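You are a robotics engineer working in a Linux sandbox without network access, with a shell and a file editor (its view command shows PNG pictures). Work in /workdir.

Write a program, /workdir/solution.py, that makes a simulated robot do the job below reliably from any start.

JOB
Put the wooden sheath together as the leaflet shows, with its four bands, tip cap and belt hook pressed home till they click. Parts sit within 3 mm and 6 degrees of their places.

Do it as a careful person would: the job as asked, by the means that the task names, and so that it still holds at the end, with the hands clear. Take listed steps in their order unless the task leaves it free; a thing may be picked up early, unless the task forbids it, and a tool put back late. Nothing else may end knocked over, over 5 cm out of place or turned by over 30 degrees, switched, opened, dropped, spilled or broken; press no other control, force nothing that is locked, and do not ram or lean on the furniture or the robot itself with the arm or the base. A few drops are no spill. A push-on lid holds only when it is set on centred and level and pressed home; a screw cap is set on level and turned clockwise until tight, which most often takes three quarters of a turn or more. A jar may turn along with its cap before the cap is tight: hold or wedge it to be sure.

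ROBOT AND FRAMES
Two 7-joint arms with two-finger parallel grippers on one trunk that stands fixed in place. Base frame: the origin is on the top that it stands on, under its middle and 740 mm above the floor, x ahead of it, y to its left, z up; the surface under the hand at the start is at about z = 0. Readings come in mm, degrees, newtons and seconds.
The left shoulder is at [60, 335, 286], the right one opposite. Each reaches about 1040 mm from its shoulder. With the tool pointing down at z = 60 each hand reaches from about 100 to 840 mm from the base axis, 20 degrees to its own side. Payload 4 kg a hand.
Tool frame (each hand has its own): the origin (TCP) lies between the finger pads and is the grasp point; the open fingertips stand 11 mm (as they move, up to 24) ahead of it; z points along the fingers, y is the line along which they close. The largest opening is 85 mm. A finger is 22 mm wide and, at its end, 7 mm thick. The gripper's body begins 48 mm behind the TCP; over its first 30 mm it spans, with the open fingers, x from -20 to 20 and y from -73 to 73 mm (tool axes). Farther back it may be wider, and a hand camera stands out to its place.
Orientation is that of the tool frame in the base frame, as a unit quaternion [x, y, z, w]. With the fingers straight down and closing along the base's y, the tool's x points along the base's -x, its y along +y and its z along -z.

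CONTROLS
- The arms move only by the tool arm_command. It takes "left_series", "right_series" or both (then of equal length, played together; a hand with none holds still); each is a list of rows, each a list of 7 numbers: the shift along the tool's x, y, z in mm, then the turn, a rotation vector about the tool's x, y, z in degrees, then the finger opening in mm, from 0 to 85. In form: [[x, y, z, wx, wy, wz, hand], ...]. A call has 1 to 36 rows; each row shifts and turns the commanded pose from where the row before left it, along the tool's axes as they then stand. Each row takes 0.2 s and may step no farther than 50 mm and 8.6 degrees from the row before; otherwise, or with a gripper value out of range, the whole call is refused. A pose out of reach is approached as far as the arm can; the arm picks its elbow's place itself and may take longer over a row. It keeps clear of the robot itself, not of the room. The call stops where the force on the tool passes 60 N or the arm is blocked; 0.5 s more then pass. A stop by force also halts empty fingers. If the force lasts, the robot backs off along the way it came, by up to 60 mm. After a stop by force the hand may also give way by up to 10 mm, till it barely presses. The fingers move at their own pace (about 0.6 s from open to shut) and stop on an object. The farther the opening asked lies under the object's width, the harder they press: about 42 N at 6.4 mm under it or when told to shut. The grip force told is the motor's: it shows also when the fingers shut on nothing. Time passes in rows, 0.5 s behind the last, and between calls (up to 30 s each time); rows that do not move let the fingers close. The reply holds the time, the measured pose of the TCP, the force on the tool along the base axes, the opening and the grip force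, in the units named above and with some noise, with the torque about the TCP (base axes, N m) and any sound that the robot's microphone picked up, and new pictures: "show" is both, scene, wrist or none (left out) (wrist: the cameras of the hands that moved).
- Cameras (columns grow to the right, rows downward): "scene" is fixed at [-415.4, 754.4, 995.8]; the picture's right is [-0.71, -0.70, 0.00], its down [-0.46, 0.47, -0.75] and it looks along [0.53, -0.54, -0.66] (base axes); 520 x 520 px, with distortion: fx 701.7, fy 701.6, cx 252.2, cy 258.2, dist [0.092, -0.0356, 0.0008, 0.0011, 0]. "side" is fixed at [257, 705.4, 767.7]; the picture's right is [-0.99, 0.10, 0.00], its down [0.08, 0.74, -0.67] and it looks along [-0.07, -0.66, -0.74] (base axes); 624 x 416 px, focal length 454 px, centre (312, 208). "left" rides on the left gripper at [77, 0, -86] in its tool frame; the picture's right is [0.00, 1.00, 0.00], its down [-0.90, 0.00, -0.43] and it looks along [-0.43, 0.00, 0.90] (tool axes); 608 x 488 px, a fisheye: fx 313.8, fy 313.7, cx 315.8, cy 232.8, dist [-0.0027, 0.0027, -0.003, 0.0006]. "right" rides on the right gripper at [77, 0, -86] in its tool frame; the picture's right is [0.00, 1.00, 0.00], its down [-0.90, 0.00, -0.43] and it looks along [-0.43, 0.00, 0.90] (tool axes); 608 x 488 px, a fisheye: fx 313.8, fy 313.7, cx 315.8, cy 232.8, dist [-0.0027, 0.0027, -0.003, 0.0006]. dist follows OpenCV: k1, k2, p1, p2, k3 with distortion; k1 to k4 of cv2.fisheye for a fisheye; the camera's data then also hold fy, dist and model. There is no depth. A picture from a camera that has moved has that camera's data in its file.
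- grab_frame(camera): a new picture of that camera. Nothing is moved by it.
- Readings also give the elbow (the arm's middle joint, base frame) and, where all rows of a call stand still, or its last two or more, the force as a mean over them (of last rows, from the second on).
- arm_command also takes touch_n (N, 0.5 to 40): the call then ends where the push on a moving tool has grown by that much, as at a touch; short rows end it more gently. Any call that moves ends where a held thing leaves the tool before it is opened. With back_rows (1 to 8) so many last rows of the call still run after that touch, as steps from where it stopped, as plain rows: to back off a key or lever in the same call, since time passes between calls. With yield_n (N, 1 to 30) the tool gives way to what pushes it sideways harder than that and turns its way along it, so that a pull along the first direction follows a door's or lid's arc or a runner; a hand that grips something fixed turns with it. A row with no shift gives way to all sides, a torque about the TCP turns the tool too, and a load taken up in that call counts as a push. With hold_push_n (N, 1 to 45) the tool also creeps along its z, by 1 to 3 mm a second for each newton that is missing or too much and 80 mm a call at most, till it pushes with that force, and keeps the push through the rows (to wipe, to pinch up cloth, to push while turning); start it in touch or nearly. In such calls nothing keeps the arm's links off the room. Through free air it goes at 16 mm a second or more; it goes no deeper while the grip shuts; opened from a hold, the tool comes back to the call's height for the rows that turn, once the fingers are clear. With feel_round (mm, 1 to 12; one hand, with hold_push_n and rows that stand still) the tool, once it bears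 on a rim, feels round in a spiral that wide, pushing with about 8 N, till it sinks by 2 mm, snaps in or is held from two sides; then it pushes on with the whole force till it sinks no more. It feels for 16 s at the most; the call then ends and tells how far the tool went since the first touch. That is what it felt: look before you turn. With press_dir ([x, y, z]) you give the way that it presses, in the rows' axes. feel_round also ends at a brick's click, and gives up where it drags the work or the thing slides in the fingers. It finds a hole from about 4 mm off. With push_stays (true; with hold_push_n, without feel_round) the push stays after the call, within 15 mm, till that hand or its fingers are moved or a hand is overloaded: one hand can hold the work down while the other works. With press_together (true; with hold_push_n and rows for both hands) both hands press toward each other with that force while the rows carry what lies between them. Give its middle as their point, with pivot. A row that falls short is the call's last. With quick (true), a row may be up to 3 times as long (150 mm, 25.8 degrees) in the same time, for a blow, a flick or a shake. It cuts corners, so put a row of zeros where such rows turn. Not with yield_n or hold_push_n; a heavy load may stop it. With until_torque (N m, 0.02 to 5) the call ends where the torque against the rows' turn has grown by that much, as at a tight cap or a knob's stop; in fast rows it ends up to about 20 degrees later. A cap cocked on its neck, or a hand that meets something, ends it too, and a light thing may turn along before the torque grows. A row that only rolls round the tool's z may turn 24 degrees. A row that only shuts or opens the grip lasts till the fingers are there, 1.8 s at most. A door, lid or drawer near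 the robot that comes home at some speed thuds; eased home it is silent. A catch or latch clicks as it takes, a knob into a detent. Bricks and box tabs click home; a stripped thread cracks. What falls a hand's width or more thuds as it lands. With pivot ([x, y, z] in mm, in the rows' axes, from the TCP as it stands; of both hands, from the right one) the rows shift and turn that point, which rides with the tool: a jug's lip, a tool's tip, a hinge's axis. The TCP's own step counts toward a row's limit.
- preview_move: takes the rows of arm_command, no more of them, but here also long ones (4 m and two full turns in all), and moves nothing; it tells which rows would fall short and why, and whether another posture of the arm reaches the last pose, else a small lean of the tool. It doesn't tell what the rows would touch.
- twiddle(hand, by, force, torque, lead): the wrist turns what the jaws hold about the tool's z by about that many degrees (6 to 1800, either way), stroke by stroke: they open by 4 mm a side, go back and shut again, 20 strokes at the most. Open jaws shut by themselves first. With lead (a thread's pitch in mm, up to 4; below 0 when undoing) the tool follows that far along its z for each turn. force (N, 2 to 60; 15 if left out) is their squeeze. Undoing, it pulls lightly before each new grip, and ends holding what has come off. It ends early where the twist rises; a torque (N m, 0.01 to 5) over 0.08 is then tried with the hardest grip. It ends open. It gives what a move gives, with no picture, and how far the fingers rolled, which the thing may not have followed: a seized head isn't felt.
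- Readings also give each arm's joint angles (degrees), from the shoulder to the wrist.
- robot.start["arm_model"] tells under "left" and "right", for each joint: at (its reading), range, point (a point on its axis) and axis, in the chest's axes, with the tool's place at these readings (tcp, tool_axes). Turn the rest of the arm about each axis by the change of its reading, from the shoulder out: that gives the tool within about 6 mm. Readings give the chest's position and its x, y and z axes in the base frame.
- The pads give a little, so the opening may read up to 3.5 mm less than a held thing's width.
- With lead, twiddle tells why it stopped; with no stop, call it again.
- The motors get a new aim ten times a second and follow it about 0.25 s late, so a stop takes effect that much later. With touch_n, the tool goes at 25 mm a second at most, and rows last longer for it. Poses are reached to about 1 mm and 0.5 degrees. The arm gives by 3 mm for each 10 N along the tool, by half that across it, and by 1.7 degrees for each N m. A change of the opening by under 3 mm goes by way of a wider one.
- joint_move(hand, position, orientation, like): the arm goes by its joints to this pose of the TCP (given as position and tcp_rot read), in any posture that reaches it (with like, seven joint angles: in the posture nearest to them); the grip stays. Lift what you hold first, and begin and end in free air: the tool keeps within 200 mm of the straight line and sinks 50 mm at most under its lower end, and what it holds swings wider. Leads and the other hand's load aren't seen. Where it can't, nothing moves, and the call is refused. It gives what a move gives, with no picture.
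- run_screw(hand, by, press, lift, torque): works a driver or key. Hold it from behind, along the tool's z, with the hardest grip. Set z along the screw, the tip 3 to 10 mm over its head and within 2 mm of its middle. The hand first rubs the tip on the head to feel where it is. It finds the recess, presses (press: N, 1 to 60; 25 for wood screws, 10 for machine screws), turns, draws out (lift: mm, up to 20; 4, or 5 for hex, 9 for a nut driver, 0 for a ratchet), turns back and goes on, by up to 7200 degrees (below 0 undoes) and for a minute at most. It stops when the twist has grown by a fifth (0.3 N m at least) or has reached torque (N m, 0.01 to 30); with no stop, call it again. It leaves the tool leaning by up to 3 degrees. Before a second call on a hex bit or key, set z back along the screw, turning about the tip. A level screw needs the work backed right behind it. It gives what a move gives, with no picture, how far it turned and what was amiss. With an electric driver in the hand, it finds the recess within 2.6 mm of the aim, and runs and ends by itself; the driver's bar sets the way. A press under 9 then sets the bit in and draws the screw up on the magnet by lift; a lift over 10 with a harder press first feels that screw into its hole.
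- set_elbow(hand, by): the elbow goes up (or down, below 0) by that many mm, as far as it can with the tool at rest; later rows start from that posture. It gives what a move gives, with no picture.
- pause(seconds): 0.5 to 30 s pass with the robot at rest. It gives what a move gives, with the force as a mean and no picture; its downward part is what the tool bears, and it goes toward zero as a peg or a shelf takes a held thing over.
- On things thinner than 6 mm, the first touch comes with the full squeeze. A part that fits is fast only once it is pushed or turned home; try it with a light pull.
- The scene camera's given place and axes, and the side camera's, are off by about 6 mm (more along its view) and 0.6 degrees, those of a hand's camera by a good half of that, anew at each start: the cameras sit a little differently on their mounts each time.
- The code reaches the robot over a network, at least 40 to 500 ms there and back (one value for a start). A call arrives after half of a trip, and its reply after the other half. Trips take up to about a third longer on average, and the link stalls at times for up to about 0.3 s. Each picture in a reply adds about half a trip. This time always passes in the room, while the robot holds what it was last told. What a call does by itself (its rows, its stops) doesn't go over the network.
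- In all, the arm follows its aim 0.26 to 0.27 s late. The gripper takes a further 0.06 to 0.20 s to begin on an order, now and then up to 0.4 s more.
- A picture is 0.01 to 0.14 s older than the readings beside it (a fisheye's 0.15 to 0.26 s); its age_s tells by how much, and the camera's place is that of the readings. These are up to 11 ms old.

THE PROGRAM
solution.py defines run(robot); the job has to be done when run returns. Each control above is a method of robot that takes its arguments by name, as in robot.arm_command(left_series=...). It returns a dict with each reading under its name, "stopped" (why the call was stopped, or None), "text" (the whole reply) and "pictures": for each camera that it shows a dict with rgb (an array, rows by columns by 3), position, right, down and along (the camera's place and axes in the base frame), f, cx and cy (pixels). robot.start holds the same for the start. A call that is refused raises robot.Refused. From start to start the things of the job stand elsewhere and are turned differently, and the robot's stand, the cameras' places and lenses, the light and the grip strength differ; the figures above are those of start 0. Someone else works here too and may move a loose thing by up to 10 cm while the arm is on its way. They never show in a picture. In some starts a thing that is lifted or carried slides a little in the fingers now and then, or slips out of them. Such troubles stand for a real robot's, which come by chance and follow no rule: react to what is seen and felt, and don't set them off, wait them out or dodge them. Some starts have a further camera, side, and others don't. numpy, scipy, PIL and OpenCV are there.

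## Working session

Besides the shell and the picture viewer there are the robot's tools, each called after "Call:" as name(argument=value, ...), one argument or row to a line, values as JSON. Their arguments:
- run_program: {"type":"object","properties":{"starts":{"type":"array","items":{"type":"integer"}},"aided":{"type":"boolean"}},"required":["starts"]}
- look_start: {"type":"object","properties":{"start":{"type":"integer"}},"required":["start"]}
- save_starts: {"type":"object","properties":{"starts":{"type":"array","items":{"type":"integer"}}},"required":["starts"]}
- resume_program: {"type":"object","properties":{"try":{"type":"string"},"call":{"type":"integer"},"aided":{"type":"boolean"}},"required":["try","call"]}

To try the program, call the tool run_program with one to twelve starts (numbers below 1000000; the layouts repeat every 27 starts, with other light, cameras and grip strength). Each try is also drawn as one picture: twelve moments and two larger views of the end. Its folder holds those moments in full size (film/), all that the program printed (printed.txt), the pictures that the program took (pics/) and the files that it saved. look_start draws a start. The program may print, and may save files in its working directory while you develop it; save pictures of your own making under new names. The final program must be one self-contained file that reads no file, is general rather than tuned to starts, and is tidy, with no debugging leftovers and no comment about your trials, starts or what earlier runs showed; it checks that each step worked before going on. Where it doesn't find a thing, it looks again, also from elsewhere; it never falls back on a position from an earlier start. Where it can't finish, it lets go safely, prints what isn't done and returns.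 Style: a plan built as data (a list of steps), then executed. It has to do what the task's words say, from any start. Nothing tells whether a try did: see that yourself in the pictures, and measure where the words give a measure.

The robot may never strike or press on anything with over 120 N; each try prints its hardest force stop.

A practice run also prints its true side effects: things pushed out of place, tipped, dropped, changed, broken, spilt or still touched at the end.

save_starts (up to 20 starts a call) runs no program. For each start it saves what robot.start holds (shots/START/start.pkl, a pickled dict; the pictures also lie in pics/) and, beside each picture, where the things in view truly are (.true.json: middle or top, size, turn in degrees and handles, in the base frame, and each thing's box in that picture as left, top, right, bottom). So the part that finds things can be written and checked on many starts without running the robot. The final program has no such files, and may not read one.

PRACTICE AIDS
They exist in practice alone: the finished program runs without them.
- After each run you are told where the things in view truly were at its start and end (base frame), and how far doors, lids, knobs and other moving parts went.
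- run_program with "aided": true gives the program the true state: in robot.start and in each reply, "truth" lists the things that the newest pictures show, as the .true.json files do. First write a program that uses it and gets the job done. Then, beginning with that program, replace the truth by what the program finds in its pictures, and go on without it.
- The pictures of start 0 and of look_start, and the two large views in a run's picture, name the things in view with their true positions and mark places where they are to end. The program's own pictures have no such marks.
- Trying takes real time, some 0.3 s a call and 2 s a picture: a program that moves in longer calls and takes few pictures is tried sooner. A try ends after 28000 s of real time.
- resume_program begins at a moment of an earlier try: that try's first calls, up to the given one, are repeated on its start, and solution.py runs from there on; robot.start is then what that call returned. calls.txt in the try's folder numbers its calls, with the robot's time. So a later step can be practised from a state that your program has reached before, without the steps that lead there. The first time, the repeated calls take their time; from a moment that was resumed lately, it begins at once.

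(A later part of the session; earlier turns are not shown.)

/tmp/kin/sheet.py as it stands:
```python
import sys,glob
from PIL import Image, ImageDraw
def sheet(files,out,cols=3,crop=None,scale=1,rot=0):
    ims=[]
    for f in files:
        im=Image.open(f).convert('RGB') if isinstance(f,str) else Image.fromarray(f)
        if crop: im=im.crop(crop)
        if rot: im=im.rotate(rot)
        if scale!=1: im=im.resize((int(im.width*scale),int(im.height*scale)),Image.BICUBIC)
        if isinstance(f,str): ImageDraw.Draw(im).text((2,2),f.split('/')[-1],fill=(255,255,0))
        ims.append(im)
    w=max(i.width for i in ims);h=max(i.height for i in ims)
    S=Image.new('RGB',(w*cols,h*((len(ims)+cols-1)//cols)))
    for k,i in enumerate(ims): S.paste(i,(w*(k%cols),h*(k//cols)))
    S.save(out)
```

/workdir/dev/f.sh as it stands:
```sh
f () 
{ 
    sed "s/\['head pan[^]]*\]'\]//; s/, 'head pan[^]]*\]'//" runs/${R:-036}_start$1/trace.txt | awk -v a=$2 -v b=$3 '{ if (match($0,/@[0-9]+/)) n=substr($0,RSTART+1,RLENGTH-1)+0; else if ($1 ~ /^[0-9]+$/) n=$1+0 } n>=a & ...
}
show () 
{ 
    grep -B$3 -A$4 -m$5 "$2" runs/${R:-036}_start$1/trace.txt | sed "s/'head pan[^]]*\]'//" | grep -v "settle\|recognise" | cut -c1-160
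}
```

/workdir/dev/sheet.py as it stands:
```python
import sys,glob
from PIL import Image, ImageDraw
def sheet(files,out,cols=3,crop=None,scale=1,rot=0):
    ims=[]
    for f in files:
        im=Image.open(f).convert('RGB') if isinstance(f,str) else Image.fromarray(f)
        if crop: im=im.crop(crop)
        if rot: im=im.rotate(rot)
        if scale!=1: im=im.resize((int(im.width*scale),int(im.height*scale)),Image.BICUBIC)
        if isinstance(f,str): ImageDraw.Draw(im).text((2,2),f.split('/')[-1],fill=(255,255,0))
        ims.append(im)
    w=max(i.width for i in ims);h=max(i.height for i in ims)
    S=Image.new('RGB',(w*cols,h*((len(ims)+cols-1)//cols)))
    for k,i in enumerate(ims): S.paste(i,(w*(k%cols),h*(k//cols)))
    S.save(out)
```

```bash
cd /workdir; source dev/f.sh; show 7 "TROUBLE the front" 14 8 3
```

```text
  let_go @290 left F [ 0.6 -0.3 -0.1]
== lay the front on the pegs @292 t=475 cpu=45
    fit#20 confirm back support 0.95 d [-0.1 -0.7  0.0] [-0.0  0.0  0.2] at [173.1 -83.2   5.5] -90.65 T [174 -83   6] -105 90
    pegs [True, True, True, True]
  take @295 front left lean -0 w49 open 65 cost 0.0 at [ 261.6 -108.0   23.8] yaw 90
    fit#21 confirm front support 0.92 d [-0.9  0.2 -0.0] [-0.0 -0.0  0.0] at [ 269.1 -121.1    9.2] -89.79 T [ 269 -122    9] -90 0
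      300 l [ 261.7 -106.7   39.0] F [0.1 0.4 0.3] T [ 2  3 -1] w 64.8 touch 
      302 l [ 262.0 -107.8   24.7] F [-0.7  0.0  0.2] T [ 3 -3  3] w 64.8 touch 
    fit#22 look_in_hand front support 0.34 d [-0.2  0.0  0.0] [ 0.0 -1.4  0.1] at [108.3 -83.3  63.1] -90.93 T [109 -81  60] -91 1
    fit#23 confirm back support 0.68 d [0.1 0.8 0.0] [ 0.0  0.0 -0.3] at [173.9 -83.3   5.5] -90.95 T [174 -83   6] -105 90
  sink @315 
      316 l [167.1 -68.7  49.0] F [-0.1  1.0 -0.4] T [1 2 3] w 49.2 touch ['row 5 (left hand): force']
  TROUBLE the front met something over its place @316
  free_hands @316 
  put_down @319 left lean -0 w49 open 65 cost 0.0 at [ 261.6 -108.0   23.8] yaw 90
      322 l [ 262.8 -109.7   29.3] F [-0.4 -0.5 -0.9] T [ 7  1 -3] w 49.2 touch 
      324 l [ 261.0 -105.4   29.4] F [-1.2  0.6  0.7] T [-11  -1  -7] w 49.2 touch ['row 5 (left hand): force']
  let_go @324 left F [-1.2  0.6  0.7]
== lay the front on the pegs @326 t=526 cpu=46
    fit#24 confirm back support 0.96 d [ 0.2 -0.4  0.0] [-0.0 -0.0  0.2] at [173.5 -83.5   5.5] -90.76 T [174 -83   6] -105 90
--
      352 l [166.4 -68.8  41.3] F [ 1.2 -1.0 -0.4] T [-14   0   0] w 49.2 touch ['row 6 (left hand): force']
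      360 l [167.5 -68.3  41.4] F [0.6 0.4 1.0] T [11 11 -1] w 49.2 touch ['row 6 (left hand): force']
      364 l [165.8 -68.3  41.2] F [-0.4  1.0  0.2] T [ 6  0 -6] w 49.2 touch ['row 5 (left hand): force']
      368 l [167.2 -69.9  41.4] F [ 0.8 -0.1 -0.3] T [7 2 1] w 49.2 touch ['row 5 (left hand): force']
      373 l [167.2 -67.8  41.6] F [ 0.0  0.4 -0.8] T [-11   3  -1] w 49.2 touch ['row 5 (left hand): force']
      376 l [166.4 -69.7  41.1] F [-0.5  0.4 -0.5] T [12 -5 -2] w 49.2 touch ['row 5 (left hand): force']
      382 l [167.4 -69.1  41.1] F [-0.8 -0.1  0.8] T [ 8 -3 -5] w 49.2 touch ['row 6 (left hand): force']
      383 l [167.6 -68.7  39.5] F [-0.1  0.4  6.6] T [11  5  9] w 49.2  ['the left tool went since the first touch: [0.1, 0.3, -1.6]']
  TROUBLE the front did not go in @384
  free_hands @384 
  put_down @387 left lean -0 w49 open 65 cost 0.0 at [ 261.6 -108.0   23.8] yaw 90
      390 l [ 260.5 -108.2   28.5] F [ 0.0 -0.4  0.7] T [-13   5   4] w 49.2 touch 
      394 l [ 262.5 -107.9   28.5] F [-0.7  0.1 -0.2] T [-18  -5   2] w 49.2 touch ['row 6 (left hand): force']
  let_go @394 left F [-0.7  0.1 -0.2]
== lay the front on the pegs @396 t=640 cpu=47
    fit#28 confirm back support 0.95 d [ 0.7 -0.7  0.0] [ 0.0 -0.0  0.2] at [173.3 -83.8   5.5] -90.53 T [174 -84   6] -105 90
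```

```bash
cd /workdir; source dev/f.sh; f 7 326 352 | grep -v settle; f 7 396 430 | grep -v settle; echo; f 7 815 860 | grep -v "settle\|recognise"; f 7 935 960 | grep -v settle
```

```text
== lay the front on the pegs @326 t=526 cpu=46
    fit#24 confirm back support 0.96 d [ 0.2 -0.4  0.0] [-0.0 -0.0  0.2] at [173.5 -83.5   5.5] -90.76 T [174 -83   6] -105 90
    pegs [True, True, True, True]
  take @330 front left lean -0 w49 open 65 cost 0.0 at [ 261.6 -108.0   23.8] yaw 90
    fit#25 confirm front support 0.94 d [-4.4  0.6 -0.0] [-0.0 -0.0  0.2] at [ 269.5 -117.6    9.2] -89.65 T [ 270 -119    9] -90 0
      336 l [ 261.8 -103.5   39.6] F [-0.6  0.0  0.4] T [-1 -1  4] w 65.2 touch 
      338 l [ 261.7 -103.5   24.9] F [-0.1  0.1 -0.4] T [0 0 0] w 65.2 touch 
    fit#26 look_in_hand front support 0.30 d [-0.4 -0.0  0.0] [ 0.0 -3.9  0.0] at [109.4 -82.1  64.1] -90.66 T [110 -83  58] -91 0
    fit#27 confirm back support 0.68 d [-0.4  0.5  0.0] [ 0.0 -0.0  0.0] at [174.0 -83.1   5.5] -90.74 T [174 -83   6] -105 90
  sink @346 
      347 l [166.4 -68.8  48.2] F [ 0.1 -0.4 -1.1] T [-5 -1 -3] w 49.2 touch 
      352 l [166.4 -68.8  41.3] F [ 1.2 -1.0 -0.4] T [-14   0   0] w 49.2 touch ['row 6 (left hand): force']
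== lay the front on the pegs @396 t=640 cpu=47
    fit#28 confirm back support 0.95 d [ 0.7 -0.7  0.0] [ 0.0 -0.0  0.2] at [173.3 -83.8   5.5] -90.53 T [174 -84   6] -105 90
    pegs [True, True, True, True]
  take @400 front left lean -0 w49 open 65 cost 0.0 at [ 261.6 -108.0   23.8] yaw 90
    fit#29 confirm front support 0.93 d [-0.7  2.1 -0.0] [ 0.0 -0.0  0.3] at [ 271.1 -121.3    9.2] -89.55 T [ 271 -122    9] -90 0
      406 l [ 263.3 -107.9   40.1] F [-0.2  0.6  0.4] T [-1  3  1] w 65.4 touch 
      409 l [ 262.5 -106.8   25.4] F [0.0 0.6 0.3] T [ 0 -3  2] w 65.4 touch 
    fit#30 look_in_hand front support 0.56 d [-0.2  0.0 -0.1] [-0.0  0.6  0.0] at [107.8 -81.4  63.4] -90.69 T [108 -83  64] -90 0
    fit#31 confirm back support 0.69 d [-0.2  0.4  0.0] [ 0.0  0.0 -0.1] at [173.7 -83.6   5.5] -90.65 T [174 -84   6] -105 90
  sink @417 
      418 l [167.0 -70.4  47.8] F [-0.2  0.8 -0.1] T [-1 -2  2] w 49.2 touch 
      427 l [166.6 -69.2  34.9] F [ 0.9 -0.3 -1.3] T [-16   5  -1] w 49.2 touch ['row 8 (left hand): force']
  let_go @427 left F [ 0.9 -0.3 -1.3]
    fit#32 confirm sheath support 0.90 d [-0.9 -0.2  0.0] [-0.0 -0.0 -0.1] at [173.5 -82.7  14.7] -90.74 T [174 -84  20] -91 0
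== slide band 1 on @430 t=690 cpu=48
  take @430 sheath left lean -0 w53 open 69 cost 0.0 at [166.9 -33.7  21.6] yaw 89
    fit#33 confirm sheath support 0.85 d [0.0 0.4 0.0] [-0.0  0.0  0.1] at [173.8 -82.8  14.7] -90.61 T [174 -84  20] -91 0

  take @815 tip cap right lean 25 w36 open 52 cost 0.0 at [ 295.0 -500.6   26.8] yaw 60
    fit#62 confirm tip cap support 0.80 d [-0.3  0.1  0.0] [ 0.0  0.0 -0.6] at [ 299.0 -493.9   11.9] -120.65 T [ 299 -494   12] 47 90
      820 r [ 295.7 -500.4   42.1] F [-0.4  1.0  1.0] T [4 2 4] w 52.1 touch 
      822 r [ 294.5 -499.7   28.7] F [ 0.3 -0.3  0.8] T [ 5 -2  0] w 52.1 touch 
  put_down @827 right lean 25 w36 open 52 cost 0.0 at [217.4  -0.0  26.8] yaw 180
      829 r [ 274.1 -534.8   74.6] F [ 0.0 -0.5 -0.3] T [ 1  4 -1] w 0.4  ['row 8 (right hand): the held thing left the tool']
  TROUBLE the right arm was stopped on its way @829
  free_hands @829 
== slide tip cap on @834 t=1398 cpu=71
  take_stock @840 ['tip cap']
    fit#63 confirm sheath support 0.88 d [0.5 0.1 0.0] [-0.0 -0.0  0.0] at [320.8  54.9  16.5] 79.84 T [320  55  22] 80 0
    home [1, 1, 1, 1, 0]    seats [0.0 0.0 0.0 0.0]
  take @848 tip cap right lean 25 w36 open 52 cost 0.0 at [ 292.4 -490.3   26.8] yaw 71
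    fit#64 confirm tip cap support 0.73 d [0.3 0.2 0.0] [0.0 0.0 0.3] at [ 294.8 -483.6   11.9] -108.28 T [ 295 -483   13] 71 97
      853 r [ 293.2 -488.5   42.4] F [-0.3  0.6  0.5] T [0 2 1] w 52.1 touch 
      855 r [ 291.8 -491.0   28.0] F [0.0 0.6 0.6] T [-1  1  0] w 52.1 touch 
  put_down @860 right lean 25 w36 open 52 cost 0.0 at [217.4  -0.0  26.8] yaw 180
      937 r [322.0  -2.1  24.6] F [0.3 0.5 0.0] T [-1  0  0] w 60.7 touch 
      943 r [321.9  -1.8  66.3] F [-0.4 -0.3  0.4] T [ 1 -1  1] w 0.1  ['row 5 (right hand): the held thing left the tool']
  TROUBLE the sheath did not come up @943
  free_hands @943 
== press tip cap home @948 t=1584 cpu=77
  take_stock @954 ['sheath']
    fit#70 find_halves sheath support 0.81 d [ 3.7  1.0 -0.0] [-0.0 -0.0 -0.7] at [326.9  42.5  16.5] 79.30 T [327  43  22] 79 0
  take @958 sheath right lean -0 w49 open 57 cost 1.5 at [334.4  43.2  24.2] yaw -101
    fit#71 confirm sheath support 0.84 d [0.0 0.1 0.0] [-0.0  0.0  0.0] at [326.9  42.6  16.5] 79.32 T [327  43  22] 79 0
```

```bash
cd /workdir; source dev/f.sh; sed -n 1,30p runs/036_start25/trace.txt | cut -c1-150; f 25 397 560 | grep -v "settle\|recognise" | head -40; cat dev/fv.py; python dev/fv.py 036_start7 300 22 26
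```

```text
== find the leaflet @0 t=0 cpu=1
== look the table over @0 t=0 cpu=2
    calibrate left 6 44 [-1.0  5.0  4.1] [ 1.5 -0.4  8.4]
    calibrate right 6 31 [ 1.7 -0.3  0.9] [ 1.4  1.5 -0.3]
    calibrate right 6 118 [0.6 0.3 1.0] [-0.1 -2.0  0.6]
    fit#0 survey leaflet support 0.68 d [ 4.2 -0.2  0.0] [-0.0 -0.0 -0.7] at [477.4  58.9 132.5] -92.38 T [503  58 133] -92 0
  take_stock @106 ['back', 'front', 'belt hook', 'peg', 'peg', 'peg', 'peg', 'band 1', 'band 2', 'band 3', 'band 4', 'tip cap', 'plate']
    fit#1 find_halves back support 0.98 d [-1.3 -2.3  0.0] [ 0.0 -0.0  0.6] at [236.6  -2.4   5.5] -87.37 T [237  -2   6] -103 90
    fit#2 find_halves front support 0.79 d [ 1.9 -2.2 -0.0] [ 0.0 -0.0  0.5] at [236.8  -5.6   9.2] -87.48 T [237  -2   6] -103 90
    fit#3 find_halves back support 0.79 d [-2.4  0.2  0.0] [-0.0  0.0  1.5] at [339.8 -13.7   5.5] -90.54 T [340 -17   9] -91 0
    fit#4 find_halves front support 0.94 d [ 0.7  0.3 -0.0] [-0.0 -0.0  1.3] at [339.8 -16.9   9.2] -90.66 T [340 -17   9] -91 0
    fit#5 find_plate plate support 0.26 d [ 0.1 -0.2 -0.0] [ 0.0 -0.0 -0.2] at [272.6 239.8  11.0] -0.23 T [299 289   8] -5 0
    found [56 71 68 71 47] [ 211.3 -246.4   15.5]
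    found [48 60 67 83 49] [ 350.4 -265.8   28.1]
    found [73 72 73 74 54] [ 327.1 -376.4   15.5]
    found [33 41 43 47 82] [ 202.8 -418.9   28.1]
    found [53 55 73 71 48] [ 317.8 -373.7   15.5]
    recognise belt hook @144 [266.0 300.0  15.0] 0.57 [260.8 314.7  13.0] yaw -67 up 1
    recognise belt hook @148 [260.8 314.7  13.0] 0.28 [270.1 311.0  13.0] yaw 92 up -1
    recognise belt hook @152 [258.0 328.0  15.0] 0.43 [261.5 315.3  13.0] yaw 115 up 1
    recognise belt hook @156 [261.5 315.3  13.0] 0.56 [260.0 314.0  13.0] yaw 112 up 1
    recognise peg @159 [241.5  -3.8  19.0] 0.78 [241.3  -2.3  18.8] yaw 15 up 1
    recognise peg @162 [162.8 -40.5   7.0] 0.83 [163.1 -39.9   7.8] yaw 45 up 1
    recognise peg @168 [161.0 -10.8   7.0] 0.80 [160.9  -9.7   7.8] yaw 0 up 1
    recognise peg @171 [274.8 314.8   7.0] 0.24 [273.6 311.8   7.8] yaw 45 up 1
    recognise peg @174 [266.0 330.5   7.0] 0.27 [270.6 313.3   7.8] yaw 15 up 1
    recognise peg @177 [299.2 292.0   7.0] 0.56 [298.7 288.8   7.8] yaw 30 up 1
== put peg 1 in @177 t=322 cpu=35
  take @177 peg left lean -0 w6 open 22 cost 0.0 at [238.1   3.3  44.4] yaw 120
    fit#6 confirm peg support 1.00 d [-0.3  0.1 -0.0] [-0.0 -0.0  0.0] at [241.4  -2.6  18.8] 120.00 T [241  -2  19] 169 0
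  make_room @397 
  move_away @397 band 3
  nudge @397 band 1
  start_afresh @397 
== look the table over @397 t=696 cpu=63
    calibrate left 6 243 [-0.1  0.3 -0.5] [ 0.9  0.7 -0.2]
    calibrate right 6 227 [-0.5  0.3 -0.1] [1.3 0.9 0.1]
    fit#31 survey leaflet support 0.69 d [-0.2 -0.0  0.0] [-0.0 -0.0  0.0] at [477.4  59.1 132.5] -92.35 T [503  58 133] -92 0
  take_stock @476 ['sheath', 'belt hook', 'band 1', 'band 2', 'band 3', 'band 4', 'tip cap', 'plate']
    fit#32 find_halves sheath support 0.95 d [-4.6  1.7 -0.0] [-0.0 -0.0 -1.6] at [340.5 -59.0  14.7] -89.62 T [341 -60  20] -90 0
    fit#33 find_plate plate support 0.28 d [ 0.0 -0.1  0.0] [ 0.0 -0.0  0.1] at [272.5 239.9  11.0] 0.06 T [261 315  14] 113 0
    found [59 76 73 72 50] [ 211.3 -246.7   15.5]
    found [59 61 73 69 47] [ 257.0 -322.4   15.5]
    found [55 60 67 86 49] [ 342.9 -262.9   15.5]
    found [83 69 68 63 48] [ 326.9 -376.9   15.5]
    found [33 49 37 39 86] [ 203.5 -418.6   28.1]
== slide band 1 on @508 t=899 cpu=84
    fit#34 confirm sheath support 0.89 d [-0.0  0.4  0.0] [-0.0  0.0 -0.1] at [341.0 -59.0  14.7] -89.71 T [341 -60  20] -90 0
    home [0, 0, 0, 0, 0]    seats []
  take @511 band 1 right lean 25 w58 open 74 cost 0.9 at [ 322.0 -389.0   23.7] yaw 68
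    fit#35 confirm band 1 support 0.74 d [ 0.1 -0.1  0.0] [ 0.0 -0.0  1.6] at [ 326.8 -377.0   15.5] -110.57 T [ 327 -377   16] 71 90
      520 r [ 322.0 -389.3   39.1] F [0.0 0.2 0.3] T [-1 -1 -1] w 74.1 touch 
      524 r [ 322.2 -389.9   24.9] F [-0.5 -0.1  0.1] T [ 4 -1  0] w 74.1 touch 
  take @530 sheath left lean 25 w53 open 69 cost 0.9 at [333.4  -2.5  24.3] yaw -90
    fit#36 confirm sheath support 0.65 d [ 0.0 -0.6  0.0] [-0.0 -0.0 -0.1] at [340.4 -59.0  14.7] -89.83 T [341 -60  20] -90 0
      535 l [333.3  -2.0  41.1] F [ 0.3 -0.9 -1.5] T [-1  2 -2] w 69.2 touch 
      537 l [333.5  -2.1  26.0] F [-0.2  0.4  0.4] T [-1 -2 -1] w 69.2 touch 
      542 r [ 334.6 -261.7   63.1] F [ 0.5 -0.6 -0.3] T [ 0 -1  1] w 57.5 touch 
    fit#37 look_in_hand sheath support 0.64 d [-1.5  0.1 -0.1] [0.0 0.1 0.1] at [340.1 -59.5  60.2] -89.85 T [340 -59  65] -90 0
    fit#38 look_in_hand band 1 support 0.67 d [-0.2  0.0 -0.1] [-0.0 -0.2  0.0] at [ 334.6 -248.8   54.8] -89.93 T [ 335 -249   55] 141 90
  slide_along @551 [346.7  -0.5   9.5] -> 336.5 9.9
      552 r [ 333.8 -244.8   62.6] F [-0.2 -0.4 -0.5] T [ 2 -2  0] w 57.5 touch 
  slide_along @552 [336.4   0.5   9.5] -> 326.5 14.5
      553 r [ 333.1 -234.2   67.4] F [-1.0  0.3  0.3] T [ 1  0 -4] w 57.5 touch 
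  slide_along @553 [325.8  -0.3  13.8] -> 180.0 14.5
      554 r [332.2 -89.9  68.0] F [-0.4  0.2 -1.1] T [-3  1 -2] w 57.5 touch 
  lay_down @554 
      555 l [333.0  -1.9  28.4] F [ 0.1  0.2 -1.6] T [-2 -1  1] w 53.3 touch 
      555 r [332.5 -90.2  26.7] F [-0.3 -0.1 -1.2] T [-1 -2  2] w 57.5 touch 
      556 l [333.6  -1.5  25.5] F [-0.4 -0.3 -0.4] T [-6  8 -4] w 53.3 touch 
import sys,pickle,glob; sys.path.insert(0,'/workdir/dev')
from lib import *
from ov import *
from sheet import sheet
np.set_printoptions(suppress=True,linewidth=170,precision=2)
SH={s.name:s for s in (BACK,FRONT,SHEATH,PEG,CAP,HOOK,PLATE,LEAFLET,*BANDS)}
class H: pass
def mk(d):
    v=View.__new__(View); v.rgb=cv2.imdecode(d['rgb'],1); v.images={}
    for k in('focal','centre','fisheye','bends','tool','opening'): setattr(v,k,d[k])
    v.hand=H(); v.hand.mount=inverse(d['tool'])@d['pose']; return v
def fits(run):
    F=pickle.load(open(glob.glob(f'/workdir/runs/{run}/fits.pkl')[0],'rb'))
    return F
def get(f): return SH[f['shape']],[mk(d) for d in f['views']],[Thing(SH[n],p) for n,p in f['others']]
if __name__=='__main__':
    F=fits(sys.argv[1]); ims=[]; half=int(sys.argv[2])
    for k in sys.argv[3:]:
        f=F[int(k)]; sh,V,O=get(f)
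        for v in V:
            P=placed(f['after'],visible_outline(v,sh,f['after'],O)[0])
            ims.append(overlay(v,[P],1) if not half else overlay(v,[P],max(1,round(200/half)),(placed(f['after'],sh.middle),half)))
    sheet(ims,'/workdir/pics/a.png',min(len(ims),3 if not half else 4))
```

View /workdir/pics/a.png

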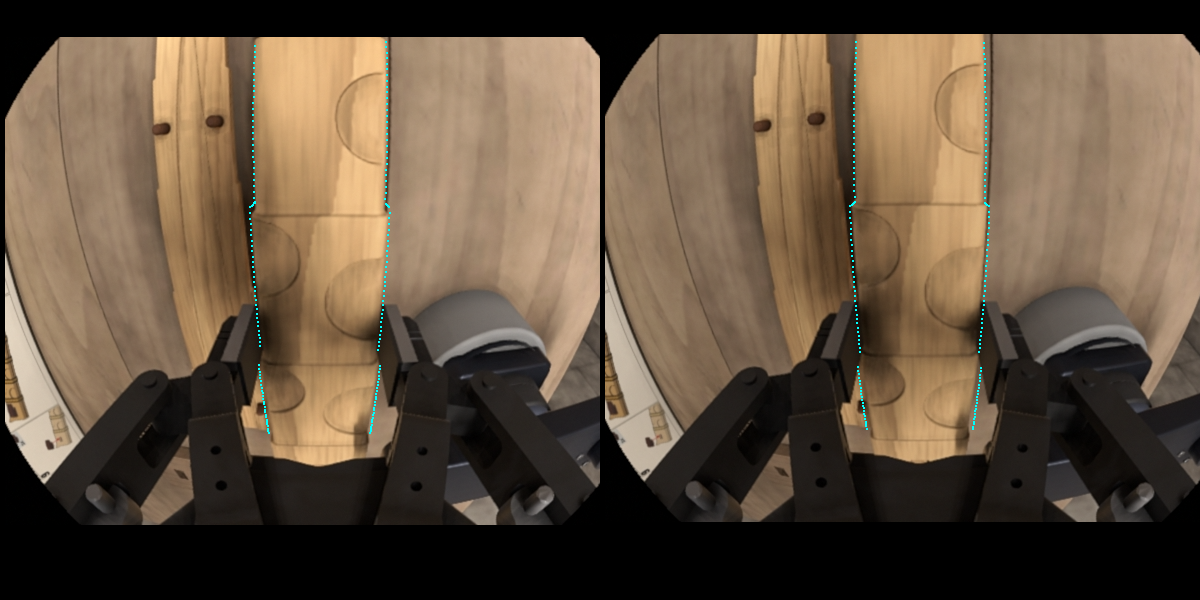

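```bash
cd /workdir; source dev/f.sh; f 17 232 310 | grep -v "settle" | head -40; echo ...;  f 17 645 900 | grep -v "settle" | head -50; echo; f 10 200 230 | grep -v settle | head -20;
```

```text
      239 r [ 249.9 -108.5   76.1] F [ 1.3 -1.2  0.7] T [-1  0  1] w 0.0  ['row 10 (right hand): the held thing left the tool']
  TROUBLE the right arm was stopped on its way @239
  free_hands @239 
== put peg 3 in @244 t=365 cpu=31
  take @244 peg right lean 0 w6 open 22 cost 0.8 at [450.4 -46.4  33.4] yaw -0
    fit#17 confirm peg support 1.00 d [-0.2  0.5  0.0] [-0.0  0.0  0.0] at [443.8 -45.9   7.8] -0.00 T [443 -46   8] 163 0
      250 r [450.1 -46.0  50.6] F [0.4 0.8 0.9] T [ 2  1 -1] w 21.9 touch 
      252 r [449.1 -46.3  33.3] F [-0.2  0.7 -0.5] T [-2  2  2] w 21.9 touch 
    fit#18 look_in_hand peg support 0.58 d [0.1 0.0 0.0] [-0.0 -0.3 -0.0] at [230.1  91.4  55.8] -119.08 T [230  92  56] 45 0
    fit#19 confirm back support 0.87 d [-0.7 -0.1  0.0] [-0.0  0.0  0.5] at [220.2 -37.5   5.5] -88.85 T [220 -37   6] -98 90
  sink @263 
      264 r [229.9  84.9  47.8] F [ 0.2 -0.2 -0.6] T [-1  1 -4] w 6.1 touch 
      269 r [227.7  86.2  37.8] F [ 0.3 -0.5  0.4] T [-1  0  2] w 6.1 touch 
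  let_go @269 right F [ 0.3 -0.5  0.4]
== put peg 4 in @271 t=404 cpu=32
    fit#20 confirm back support 0.87 d [ 0.1 -0.6  0.0] [-0.0 -0.0  0.1] at [219.6 -37.6   5.5] -88.78 T [220 -37   6] -101 90
    pegs [False, True, True, True]
  take_stock @280 ['peg']
    recognise peg @283 [189.0 -59.8  19.0] 0.68 [181.3 -57.9  13.8] yaw 4 up 0
    recognise peg @286 [180.2 -58.0   7.0] 0.75 [180.5 -57.6   2.9] yaw 120 up -0
  TROUBLE no way was found to move the peg @286
  free_hands @286 
  make_room @290 
  move_away @290 back
  take @290 back right lean -0 w49 open 65 cost 0.1 at [212.0 -23.7  22.3] yaw -89
    fit#21 confirm back support 0.90 d [-0.3  0.4  0.0] [-0.0 -0.0 -0.1] at [220.0 -37.2   5.5] -88.85 T [220 -37   6] -101 90
      295 r [212.4 -21.7  38.8] F [ 0.1  0.7 -0.6] T [2 0 0] w 65.1 touch 
      298 r [212.2 -23.5  22.1] F [-0.8  0.0 -0.5] T [-1 -1  3] w 65.1 touch 
  put_down @304 right lean -0 w49 open 65 cost 0.0 at [257.0 -23.7  22.3] yaw -89
      307 r [256.2 -23.6  29.0] F [ 0.1  1.1 -0.7] T [-1  0 -3] w 49.0 touch 
      310 r [256.2 -23.5  23.1] F [-0.4  1.5  3.2] T [33 -9  8] w 49.0 touch 
  let_go @310 right F [-0.4  1.5  3.2]
...
      649 r [ 318.7 -394.2   43.4] F [0.7 0.5 0.6] T [-1 -1  0] w 59.9 touch 
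      651 r [ 320.0 -394.2   27.3] F [-0.3 -0.3 -0.6] T [ 1 -1 -2] w 59.9 touch 
      656 r [ 319.0 -393.5   70.2] F [ 0.2 -0.5 -0.8] T [-1 -1  0] w 0.2  ['row 5 (right hand): the held thing left the tool']
  TROUBLE the band 4 did not come up @656
  free_hands @656 
== slide band 4 on @661 t=1010 cpu=48
  take_stock @667 ['band 4']
    fit#52 confirm sheath support 0.91 d [ 0.1 -0.0  0.0] [-0.0  0.0  0.1] at [397.4 -17.5  16.5] -90.47 T [397 -18  22] -91 0
    home [1, 1, 1, 0, 0]    seats [0.0 0.0 0.0]
  take @680 band 4 left lean -58 w43 open 59 cost 1.1 at [ 318.4 -394.4   22.2] yaw 131
    fit#53 confirm band 4 support 0.69 d [-0.3  0.1  0.0] [-0.0  0.0  0.5] at [ 326.7 -404.1    7.3] 135.01 T [ 326 -404    8] 131 180
      687 l [ 319.0 -395.0   38.9] F [-1.0  0.4  0.2] T [0 3 1] w 59.2 touch 
      689 l [ 317.9 -396.3   23.8] F [-0.3  0.2 -0.8] T [3 2 1] w 59.2 touch 
  put_down @694 left lean 32 w43 open 59 cost 1.1 at [ 282.9 -127.4   25.3] yaw 150
      698 l [ 283.7 -129.1   28.7] F [-0.3 -0.5 -0.1] T [-1  1  2] w 42.8 touch 
      700 l [ 284.4 -127.6   26.0] F [ 0.3 -0.6 -0.7] T [-1  3  1] w 42.8 touch 
  let_go @700 left F [ 0.3 -0.6 -0.7]
  take @702 band 4 right lean 25 w43 open 59 cost 0.3 at [ 282.3 -127.1   26.0] yaw 150
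    fit#54 confirm band 4 support 0.78 d [-0.2  0.6  0.0] [-0.0 -0.0  0.4] at [ 270.2 -119.4   12.7] -29.62 T [ 271 -120   13] -105 90
      709 r [ 279.5 -125.1   43.9] F [0.1 1.0 0.2] T [-3  2 -1] w 58.8 touch 
      711 r [ 282.1 -125.7   28.8] F [ 0.3 -0.1  0.2] T [ 0 -2  1] w 58.8 touch 
  take @717 sheath left lean 25 w49 open 65 cost 0.8 at [390.1 -20.5  26.9] yaw -90
    fit#55 confirm sheath support 0.59 d [ 0.0 -0.0  0.0] [-0.0 -0.0 -0.3] at [397.4 -17.5  16.5] -90.80 T [397 -18  22] -91 0
      723 l [390.1 -20.0  44.2] F [ 0.5 -0.4  0.6] T [ 0  2 -2] w 64.8 touch 
      725 l [389.8 -20.3  28.6] F [-0.1 -0.4 -0.3] T [-1  1  3] w 64.8 touch 
      730 r [ 387.3 -223.6   70.0] F [ 0.0 -0.5 -0.3] T [-3 -4  0] w 42.6 touch 
    fit#56 look_in_hand sheath support 0.57 d [-2.2  0.0 -0.2] [-0.0  0.1 -0.3] at [399.0 -19.6  62.3] -90.75 T [399 -18  67] -91 0
    fit#57 look_in_hand band 4 support 0.54 d [ 0.3  0.0 -0.0] [-0.0  0.4  0.0] at [ 387.6 -209.4   57.0] -90.94 T [ 388 -211   58] -164 90
  slide_along @737 [346.4  -0.7   9.5] -> 336.5 9.9
      738 r [ 389.6 -207.0   70.7] F [-0.3  0.5 -0.8] T [-3 -4  2] w 42.6 touch 
  slide_along @738 [337.3   0.5  10.2] -> 326.5 11.8
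      739 r [ 389.5 -195.7   72.2] F [ 0.5  0.3 -0.5] T [-3  4  0] w 42.6 touch 
  push_home @739 
  slide_along @739 [325.9   0.3  10.2] -> 271.5 11.5
      740 r [ 391.3 -140.6   72.4] F [-0.9 -0.8 -1.2] T [-3  0  3] w 42.6 touch 
  shove @740 6 from [271.2   0.7  11.0]
      741 r [ 391.0 -140.6   72.3] F [-0.3 -0.2 -1.2] T [-1  0  3] w 42.6  
      742 r [ 391.3 -131.6   72.7] F [-0.2 -2.2 -0.3] T [1 3 1] w 42.6 touch ['row 18 (right hand): force']
  shove @742 9 from [265.5   0.6  11.8]
      743 r [ 391.3 -131.6   72.9] F [ 0.1 -1.1 -0.4] T [-1  1  2] w 42.6  
      744 r [ 390.5 -126.4   73.5] F [ 0.2 -1.0 -1.1] T [-4  1  1] w 42.6 touch ['row 16 (right hand): force']
  lay_down @744 
      745 l [388.4 -18.1  30.0] F [0.3 2.3 1.4] T [  0 -10  -6] w 48.4 touch 
      745 r [ 386.3 -132.1   30.9] F [-0.3 -2.4 -2.7] T [-4  2 -2] w 42.6 touch 
      746 l [388.5 -18.8  27.5] F [0.4 1.2 5.9] T [31 -1  0] w 48.4 touch 
      746 r [ 386.4 -132.6   26.3] F [ 0.2 -2.0  0.0] T [-5  2  0] w 42.6 touch 
  let_go @746 right F [ 0.2 -2.0  0.0]
  let_go @747 left F [0.6 0.8 5.7]
== press band 4 home @749 t=1153 cpu=52
    fit#58 confirm sheath support 0.88 d [-2.0 -0.0  0.0] [-0.0  0.0 -0.3] at [395.9 -15.5  16.5] -91.33 T [396 -16  22] -91 0

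      204 r [117.0  62.2  49.5] F [0.4 1.4 0.1] T [ 0  1 -2] w 22.1 touch 
      206 r [115.6  61.8  34.6] F [ 0.4 -1.4  0.7] T [ 1 -2 -1] w 22.1 touch 
  TROUBLE the right hand found no free way @211
  free_hands @211 
  put_down @214 right lean 0 w6 open 22 cost 0.0 at [115.6  62.5  33.4] yaw -105
      217 r [115.5  63.2  38.0] F [-0.2 -0.5 -0.2] T [-2  1  0] w 6.0 touch 
      219 r [116.0  63.2  33.6] F [ 0.2 -0.9  0.2] T [ 0 -1  0] w 6.0 touch ['row 6 (right hand): force']
  let_go @219 right F [ 0.2 -0.9  0.2]
== put peg 4 in @221 t=379 cpu=31
  take @221 peg right lean 15 w6 open 22 cost 0.3 at [117.1  68.4  34.5] yaw -105
    fit#16 confirm peg support 0.98 d [-0.5  0.4 -0.0] [-0.0  0.0 -0.0] at [117.7  69.2   7.8] -105.00 T [118  69   8] 44 0
      225 r [118.6  68.4  51.0] F [-0.1  0.6  0.1] T [-5  4 -2] w 22.0 touch 
      227 r [116.2  68.6  36.6] F [-0.8  0.9  0.2] T [ 1 -1  0] w 22.0 touch 
    fit#17 look_in_hand peg support 0.77 d [-0.3  0.0 -0.0] [-0.0  0.3  0.0] at [191.1 240.6  56.8] -164.97 T [192 241  57] -16 2
    fit#18 confirm back support 0.91 d [-0.2 -0.2 -0.0] [ 0.0 -0.0  0.5] at [218.0 113.1   5.5] -89.85 T [219 113   6] -107 90
```

```bash
cd /workdir; source dev/f.sh; f 14 668 990 | grep -v "settle\|recognise belt" | head -70
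```

```text
  take @675 band 4 left lean 25 w43 open 59 cost 0.7 at [347.3 -79.3  26.0] yaw -6
    fit#48 confirm band 4 support 0.66 d [-0.5  0.1  0.0] [ 0.0 -0.0  0.7] at [361.9 -80.8  12.7] 175.21 T [361 -81  13] 132 90
      685 l [348.8 -78.4  41.3] F [ 0.1  0.5 -0.1] T [ 1  0 -1] w 59.0 touch 
      687 l [347.4 -79.7  28.2] F [-0.7 -0.6 -0.4] T [ 3 -1  1] w 59.0 touch 
      695 l [539.7 287.0 114.1] F [0.0 0.4 0.9] T [ 0 -1  1] w 0.0  ['row 14 (left hand): the held thing left the tool']
  TROUBLE the left arm was stopped on its way @695
  free_hands @695 
== slide band 4 on @700 t=1047 cpu=66
  take_stock @706 ['belt hook', 'band 4']
      preview right hand :  (row 18: the arm would meet the robot's body; short by 8.0 mm and 0.0 degrees; another posture o [ 40  46   3  82   6  38 -28]
  take_stock @840 ['belt hook', 'band 4']
    fit#49 confirm sheath support 0.87 d [-0.5 -0.0  0.0] [-0.0 -0.0 -0.0] at [592.1  98.1  16.5] 99.66 T [592  99  22] 100 0
    home [1, 1, 1, 0, 0]    seats [0.0 0.0 0.0]
  take @867 band 4 right lean -58 w43 open 59 cost 0.8 at [416.4 204.8  22.2] yaw -99
    fit#50 confirm band 4 support 0.48 d [ 0.2 -0.9  0.0] [-0.0  0.0 -0.5] at [417.5 217.5   7.3] -113.20 T [418 217   8] 80 0
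      873 r [415.6 205.5  37.2] F [0.5 0.0 0.2] T [2 3 1] w 59.1 touch 
      875 r [416.2 204.8  24.1] F [-0.4  0.6  0.5] T [ 0 -2 -4] w 59.1 touch 
  put_down @879 right lean 32 w43 open 59 cost 0.8 at [404.9  -0.0  25.3] yaw 180
      885 r [403.8   0.8  28.3] F [-0.2 -0.1  0.7] T [ 1 -1 -2] w 42.8 touch 
      888 r [404.4  -0.0  25.3] F [0.0 0.7 0.1] T [-3  0  3] w 42.8 touch 
  let_go @888 right F [0.0 0.7 0.1]
  take @890 band 4 left lean 25 w43 open 59 cost 0.3 at [404.2  -0.0  26.0] yaw 180
    fit#51 confirm band 4 support 0.73 d [-0.7 -0.2  0.0] [-0.0 -0.0  1.0] at [389.3  -0.2  12.7] 0.97 T [390   0  13] -157 90
      898 l [404.0  -1.8  43.1] F [-0.3  0.4  0.0] T [ 1 -1  3] w 58.9 touch 
      901 l [402.4   0.4  26.7] F [-0.1 -0.1 -1.0] T [ 0 -2  1] w 58.9 touch 
  take @908 sheath right lean 25 w49 open 65 cost 0.7 at [598.7 102.4  26.9] yaw 100
    fit#52 confirm sheath support 0.67 d [0.0 0.0 0.0] [-0.0 -0.0 -0.1] at [592.1  98.1  16.5] 99.52 T [592  99  22] 100 0
      915 r [597.7 101.8  42.2] F [ 0.2 -0.2 -0.3] T [ 4 -1 -1] w 64.9 touch 
      917 r [599.0 102.4  27.9] F [-0.4 -0.1  0.2] T [ 0 -1  0] w 64.9 touch 
      924 l [565.7 302.6  71.7] F [-0.4 -0.6 -0.2] T [ 1 -2 -1] w 42.8 touch 
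    fit#53 look_in_hand sheath support 0.64 d [-1.3  0.0 -0.1] [-0.0 -0.1 -0.1] at [591.0 100.7  61.8] 99.62 T [591 100  67] 100 0
    fit#54 look_in_hand band 4 support 0.54 d [-0.3 -0.0 -0.0] [ 0.0  1.1 -0.0] at [568.1 288.5  58.7] 99.49 T [568 289  59] 54 90
  slide_along @930 [346.2   0.6   9.6] -> 336.5 9.9
      931 l [566.3 286.4  70.5] F [-0.3 -0.4 -0.5] T [-1 -4  3] w 42.8 touch 
  slide_along @931 [336.8   0.3   9.8] -> 326.5 11.8
      932 l [569.8 276.6  72.5] F [ 0.2 -0.2 -1.6] T [2 5 0] w 42.8 touch 
  push_home @932 
  slide_along @932 [326.5  -0.1  11.3] -> 271.5 11.5
      933 l [578.2 222.9  72.6] F [ 0.2  0.8 -1.3] T [ 5  1 -4] w 42.8 touch 
  shove @933 6 from [272.0   0.2  11.7]
      934 l [578.2 222.9  72.6] F [-0.1  0.1 -1.6] T [2 5 4] w 42.8  
      935 l [581.0 212.4  73.3] F [-0.9  1.5 -1.2] T [13  0 13] w 42.8 touch ['heard: snap', 'row 21 (left hand): force']
  lay_down @935 
  let_go @935 left F [-0.9  1.5 -1.2]
      937 r [599.5 100.4  28.7] F [ 0.3  0.1 -2.7] T [10 -2  1] w 48.4 touch 
      938 r [598.8 100.2  27.4] F [ 0.0  2.5 -1.9] T [-8 -5  3] w 48.4 touch 
  let_go @938 right F [ 0.0  2.5 -1.9]
== slide tip cap on @940 t=1410 cpu=96
    fit#55 confirm sheath support 0.82 d [-2.1 -0.1  0.0] [-0.0 -0.0 -0.4] at [592.5  95.5  16.5] 99.25 T [592  96  22] 99 0
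    home [1, 1, 1, 0, 0]    seats [0.0 0.0 0.0 7.0]
== slide tip cap on @949 t=1422 cpu=96
    fit#56 confirm sheath support 0.84 d [0.3 0.4 0.0] [-0.0 -0.0  0.0] at [592.0  95.7  16.5] 99.25 T [592  96  22] 99 0
    home [1, 1, 1, 1, 0]    seats [0.0 0.0 0.0 0.0]
  take @952 tip cap right lean 25 w36 open 52 cost 0.1 at [149.1  97.3  26.8] yaw -15
    fit#57 confirm tip cap support 0.74 d [-1.2  0.3  0.0] [-0.0  0.0  0.5] at [157.4  94.8  11.9] 165.57 T [156  95  12] -28 90
      960 r [150.0  97.1  41.6] F [ 0.5 -0.3 -0.9] T [0 3 3] w 52.3 touch 
      962 r [150.2  97.3  29.2] F [0.1 0.7 0.4] T [2 2 0] w 52.3 touch 
  TROUBLE the tip cap did not come up @968
  free_hands @968 
      969 r [149.4  96.3  71.7] F [-0.2  0.5 -0.2] T [-2  0  3] w 0.1  ['row 1 (right hand): the held thing left the tool']
== slide tip cap on @973 t=1454 cpu=100
  take_stock @979 ['tip cap']
    fit#58 confirm sheath support 0.87 d [-0.0 -0.2  0.0] [-0.0 -0.0  0.1] at [592.2  95.7  16.5] 99.34 T [592  96  22] 99 0
    home [1, 1, 1, 1, 0]    seats [0.0 0.0 0.0 0.0]
```

```bash
cd /workdir; cat dev/lo3.py | head -40; grep -h "home \[" runs/036*/trace.txt runs/035*/trace.txt | sed 's/.*seats//' | sort | uniq -c | sort -rn | head -40; python dev/fv.py 036_start14 300 55 56
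```

```text
from lo import *
xs=np.arange(50,400,.5)
def brass_along(view,pose,xs):
    heights = np.interp(xs, (77, 325), (29.5, 22))
    strip = placed(pose, [np.c_[xs, np.full(len(xs), y), heights] for y in range(-10, 11, 2)])
    red, yellow, light = (tone - np.median(tone[:, :500]) for tone in (view.sample(np.ascontiguousarray(t), strip) for t in view.tones))
    brass = np.maximum(ramp(yellow, 0.04, 0.16), ramp(red, -0.04, -0.1) * ramp(light, 0, 0.1) * grown(ramp(yellow, .1, .2), 12))
    return closed(brass.astype(np.float32), 3).mean(0)
ims=[]
for n,k,v,pose,O,l in looks('03[0-3]_*'):
    brass=brass_along(v,pose,xs); b0=brass.copy()
    cnt=len(l[7:-1].split()); out=[]
    for shape in (*BANDS,CAP)[:cnt][::-1]:
        (x,z,lead,_),half=BRASS_SEATS[shape],round(np.ptp(shape.points[:,0]))
        match = np.convolve(brass, np.r_[np.full(6, -1 / 12), np.full(2 * half + 1, 0.5 / half), np.full(6, -1 / 12)], "same")
        places=xs-shape.middle[0]; best=np.where((places>x-4)&(places-lead<335),match,0).argmax(); brass[max(best-half,0):]=0
        out.insert(0,(round(places[best]-x,1),round(match[best],2)))
    print(n,k,l[6:],' '.join(f'{a}({b:.2f})' for a,b in out))
     27  []
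     25  [0.0 0.0]
     24  [0.0 0.0 0.0]
     22  [0.0]
     22  [0.0 0.0 0.0 0.0]
     19  [0.0 0.0 0.0 0.0 0.0]
      5  [101.5]
      3  [103.5]
      3  [103.0]
      3  [101.0]
      3  [1.5]
      2  [105.5]
      2  [105.0]
      2  [102.0]
      2  [1.0]
      2  [0.5]
      2  [0.0 0.0 0.0 7.0]
      1  [3.0]
      1  [2.0]
      1  [109.5]
      1  [107.0]
      1  [104.5]
      1  [104.0]
      1  [102.5]
      1  [100.0]
      1  [0.0 0.0 0.0 7.5]
      1  [0.0 0.0 0.0 4.5 0.0]
      1  [0.0 0.0 0.0 1.0]
      1  [0.0 0.0 0.0 0.0 6.9]
```

View /workdir/pics/a.png

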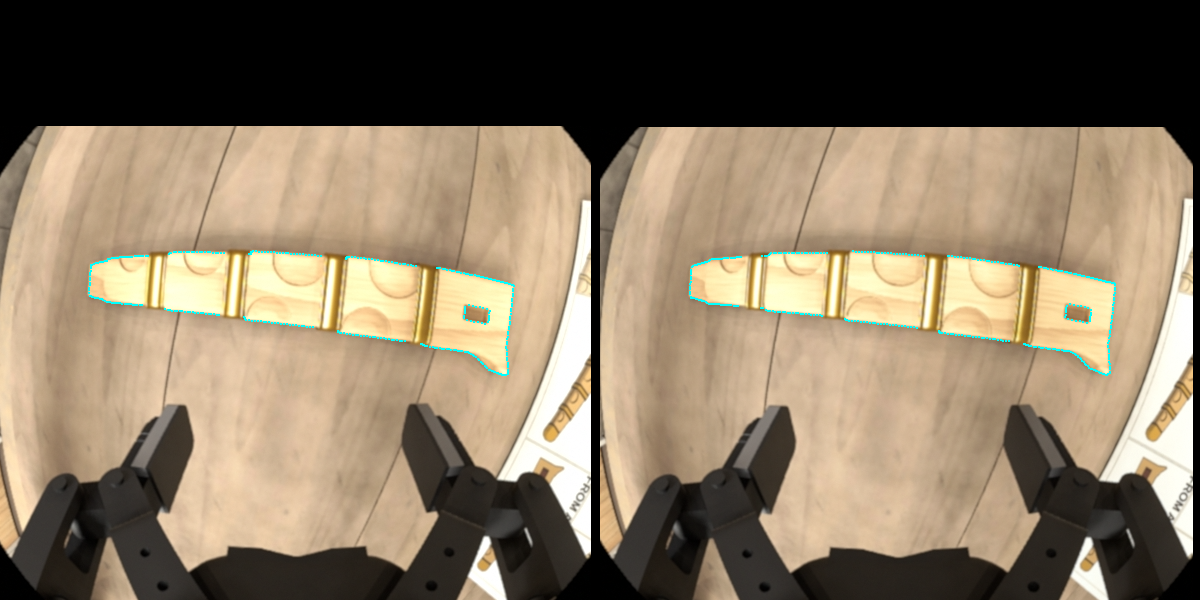

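```bash
cd /workdir; grep -B3 -A5 "seats \[0.0.* [4-7]\.[0-9]" runs/036*/trace.txt runs/035*/trace.txt | cut -c1-170 | sed 's/runs\///; s/trace.txt//'; for f in runs/03[56]*/printed.txt; do echo $f $(grep -o "heard.*" $f); done | cut -c1-200
```

```text
036_start14/-  let_go @938 right F [ 0.0  2.5 -1.9]
036_start14/-== slide tip cap on @940 t=1410 cpu=96
036_start14/-    fit#55 confirm sheath support 0.82 d [-2.1 -0.1  0.0] [-0.0 -0.0 -0.4] at [592.5  95.5  16.5] 99.25 T [592  96  22] 99 0
036_start14/:    home [1, 1, 1, 0, 0]    seats [0.0 0.0 0.0 7.0]
036_start14/-== slide tip cap on @949 t=1422 cpu=96
036_start14/-    fit#56 confirm sheath support 0.84 d [0.3 0.4 0.0] [-0.0 -0.0  0.0] at [592.0  95.7  16.5] 99.25 T [592  96  22] 99 0
036_start14/-    home [1, 1, 1, 1, 0]    seats [0.0 0.0 0.0 0.0]
036_start14/-  take @952 tip cap right lean 25 w36 open 52 cost 0.1 at [149.1  97.3  26.8] yaw -15
036_start14/-    fit#57 confirm tip cap support 0.74 d [-1.2  0.3  0.0] [-0.0  0.0  0.5] at [157.4  94.8  11.9] 165.57 T [156  95  12] -28 90
--
036_start17/-  let_go @747 left F [0.6 0.8 5.7]
036_start17/-== press band 4 home @749 t=1153 cpu=52
036_start17/-    fit#58 confirm sheath support 0.88 d [-2.0 -0.0  0.0] [-0.0  0.0 -0.3] at [395.9 -15.5  16.5] -91.33 T [396 -16  22] -91 0
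036_start17/:    home [1, 1, 1, 0, 0]    seats [0.0 0.0 0.0 7.0]
036_start17/-  take @756 sheath left lean 25 w49 open 65 cost 0.5 at [388.6 -18.5  26.9] yaw -91
036_start17/-    fit#59 confirm sheath support 0.57 d [ 0.0 -0.0  0.0] [-0.0 -0.0 -0.4] at [395.9 -15.5  16.5] -91.68 T [396 -16  22] -91 0
036_start17/-      761 l [389.7 -17.7  43.5] F [ 0.8 -0.6  0.2] T [2 2 0] w 64.9 touch 
036_start17/-      settle x2 [-0.7  0.4 -0.0] [ 0.2 -0.2 -0.0]
036_start17/-      764 l [389.1 -19.6  28.7] F [ 0.0 -0.5 -0.5] T [ 1  2 -2] w 64.9 touch 
--
036_start5/-  let_go @552 left F [-0.4 -0.7  0.1]
036_start5/-== slide tip cap on @554 t=932 cpu=43
036_start5/-    fit#48 confirm sheath support 0.80 d [-1.2 -0.1  0.0] [-0.0  0.0  0.1] at [373.4  22.4  16.5] -90.65 T [374  22  22] -91 0
036_start5/:    home [1, 1, 1, 0, 0]    seats [0.0 0.0 0.0 7.5]
036_start5/-== slide tip cap on @561 t=945 cpu=44
036_start5/-    fit#49 confirm sheath support 0.81 d [-0.1  0.2  0.0] [-0.0  0.0 -0.0] at [373.5  22.5  16.5] -90.66 T [374  22  22] -91 0
036_start5/-    home [1, 1, 1, 1, 0]    seats [0.0 0.0 0.0 0.0]
036_start5/-  take @564 tip cap right lean 25 w36 open 52 cost 1.0 at [ 278.1 -378.6   26.8] yaw 85
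036_start5/-    fit#50 confirm tip cap support 0.74 d [-0.1 -0.2  0.0] [-0.0  0.0  0.7] at [ 278.6 -371.0   11.9] -94.50 T [ 279 -371   12] 72 90
--
035_start0/-  let_go @707 left F [ 0.3  0.2 -4.3]
035_start0/-== press tip cap home @709 t=1167 cpu=99
035_start0/-    fit#57 confirm sheath support 0.88 d [-0.1  0.2  0.0] [-0.0  0.0 -0.2] at [357.8  80.9  16.5] -89.94 T [358  80  22] -90 0
035_start0/:    home [1, 1, 1, 1, 0]    seats [0.0 0.0 0.0 0.0 6.9]
035_start0/-  take @716 sheath left lean 25 w49 open 65 cost 0.3 at [350.6  77.7  26.9] yaw -90
035_start0/-    fit#58 confirm sheath support 0.75 d [0.0 0.0 0.0] [-0.0 -0.0 -0.2] at [357.9  80.9  16.5] -90.14 T [358  80  22] -90 0
035_start0/-      721 l [349.3  77.3  44.1] F [ 0.2  0.5 -0.4] T [-1  1  0] w 64.4 touch 
035_start0/-      settle x1 [ 0.3 -0.3 -0.8] [0.0 0.1 0.0]
035_start0/-      723 l [350.7  77.9  28.2] F [-0.2 -0.6 -0.5] T [-3  0 -1] w 64.4 touch 
--
035_start1/-    fit#56 confirm sheath support 0.83 d [-1.4 -0.3  0.0] [-0.0  0.0  0.4] at [561.2  73.0  16.5] 89.93 T [561  74  22] 90 0
035_start1/-      likeness belt hook 0.87
035_start1/-      likeness belt hook 0.69
035_start1/:    home [1, 1, 1, 0, 1]    seats [0.0 0.0 0.0 4.5 0.0]
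035_start1/-== check the finished sheath @781 t=1340 cpu=89
035_start1/-    fit#57 confirm sheath support 0.85 d [-0.1 -0.1  0.0] [-0.0  0.0  0.0] at [561.2  72.9  16.5] 89.94 T [561  74  22] 90 0
035_start1/-      likeness belt hook 0.86
035_start1/-      likeness belt hook 0.68
035_start1/-    home [1, 1, 1, 1, 1]    seats [0.0 0.0 0.0 0.0 0.0]
runs/035_start0/printed.txt heard snap@418 snap@484 snap@556 snap@606 snap@737 snap@773
runs/035_start1/printed.txt heard snap@412 snap@471 snap@593 snap@656 snap@740 snap@775
runs/035_start14/printed.txt heard
runs/035_start16/printed.txt heard snap@407 snap@467 snap@527 snap@590 snap@660 snap@692
runs/035_start18/printed.txt heard snap@474 pop@475 snap@517 pop@518 snap@557 pop@558 snap@596 pop@597 snap@635 pop@638 snap@679 pop@680 snap@703 snap@841 snap@919 snap@973 snap@1044 snap@1079
runs/035_start2/printed.txt heard thud@293
runs/035_start20/printed.txt heard snap@612 pop@614 snap@615 snap@688 snap@761 snap@835 snap@926 snap@957
runs/035_start24/printed.txt heard snap@384 pop@386 snap@420 pop@421 snap@459 pop@460 snap@816 snap@888 snap@986 snap@1036
runs/035_start25/printed.txt heard
runs/035_start3/printed.txt heard snap@458 snap@527 snap@616 snap@719 snap@920 snap@946
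runs/035_start6/printed.txt heard snap@434 pop@436 snap@477 snap@555 snap@636 snap@720 snap@799 snap@830
runs/035_start7/printed.txt heard
runs/036_start10/printed.txt heard snap@374 snap@443 snap@515 snap@583 snap@670 snap@729
runs/036_start12/printed.txt heard snap@382 snap@456 snap@536 snap@595 snap@657 snap@691
runs/036_start13/printed.txt heard snap@452 snap@518 snap@591 snap@659 snap@717 snap@753
runs/036_start14/printed.txt heard snap@506 snap@579 snap@661 snap@935 snap@1080
runs/036_start17/printed.txt heard snap@508 snap@580 snap@630 snap@892 snap@962 snap@1002
runs/036_start18/printed.txt heard snap@426 snap@510 snap@644 snap@701 snap@764 snap@795
runs/036_start2/printed.txt heard snap@449 snap@528 snap@655 snap@711 snap@770 snap@800
runs/036_start24/printed.txt heard snap@407 snap@485 snap@560 snap@612 snap@679 snap@709
runs/036_start25/printed.txt heard snap@593 snap@663 snap@714 snap@765 snap@814 snap@841
runs/036_start4/printed.txt heard snap@382 snap@454 snap@552 snap@625 snap@672 snap@723
runs/036_start5/printed.txt heard snap@364 snap@430 snap@484 snap@549 snap@610 snap@640
runs/036_start7/printed.txt heard snap@560 snap@655 snap@729 snap@803 snap@1001 snap@1030
```

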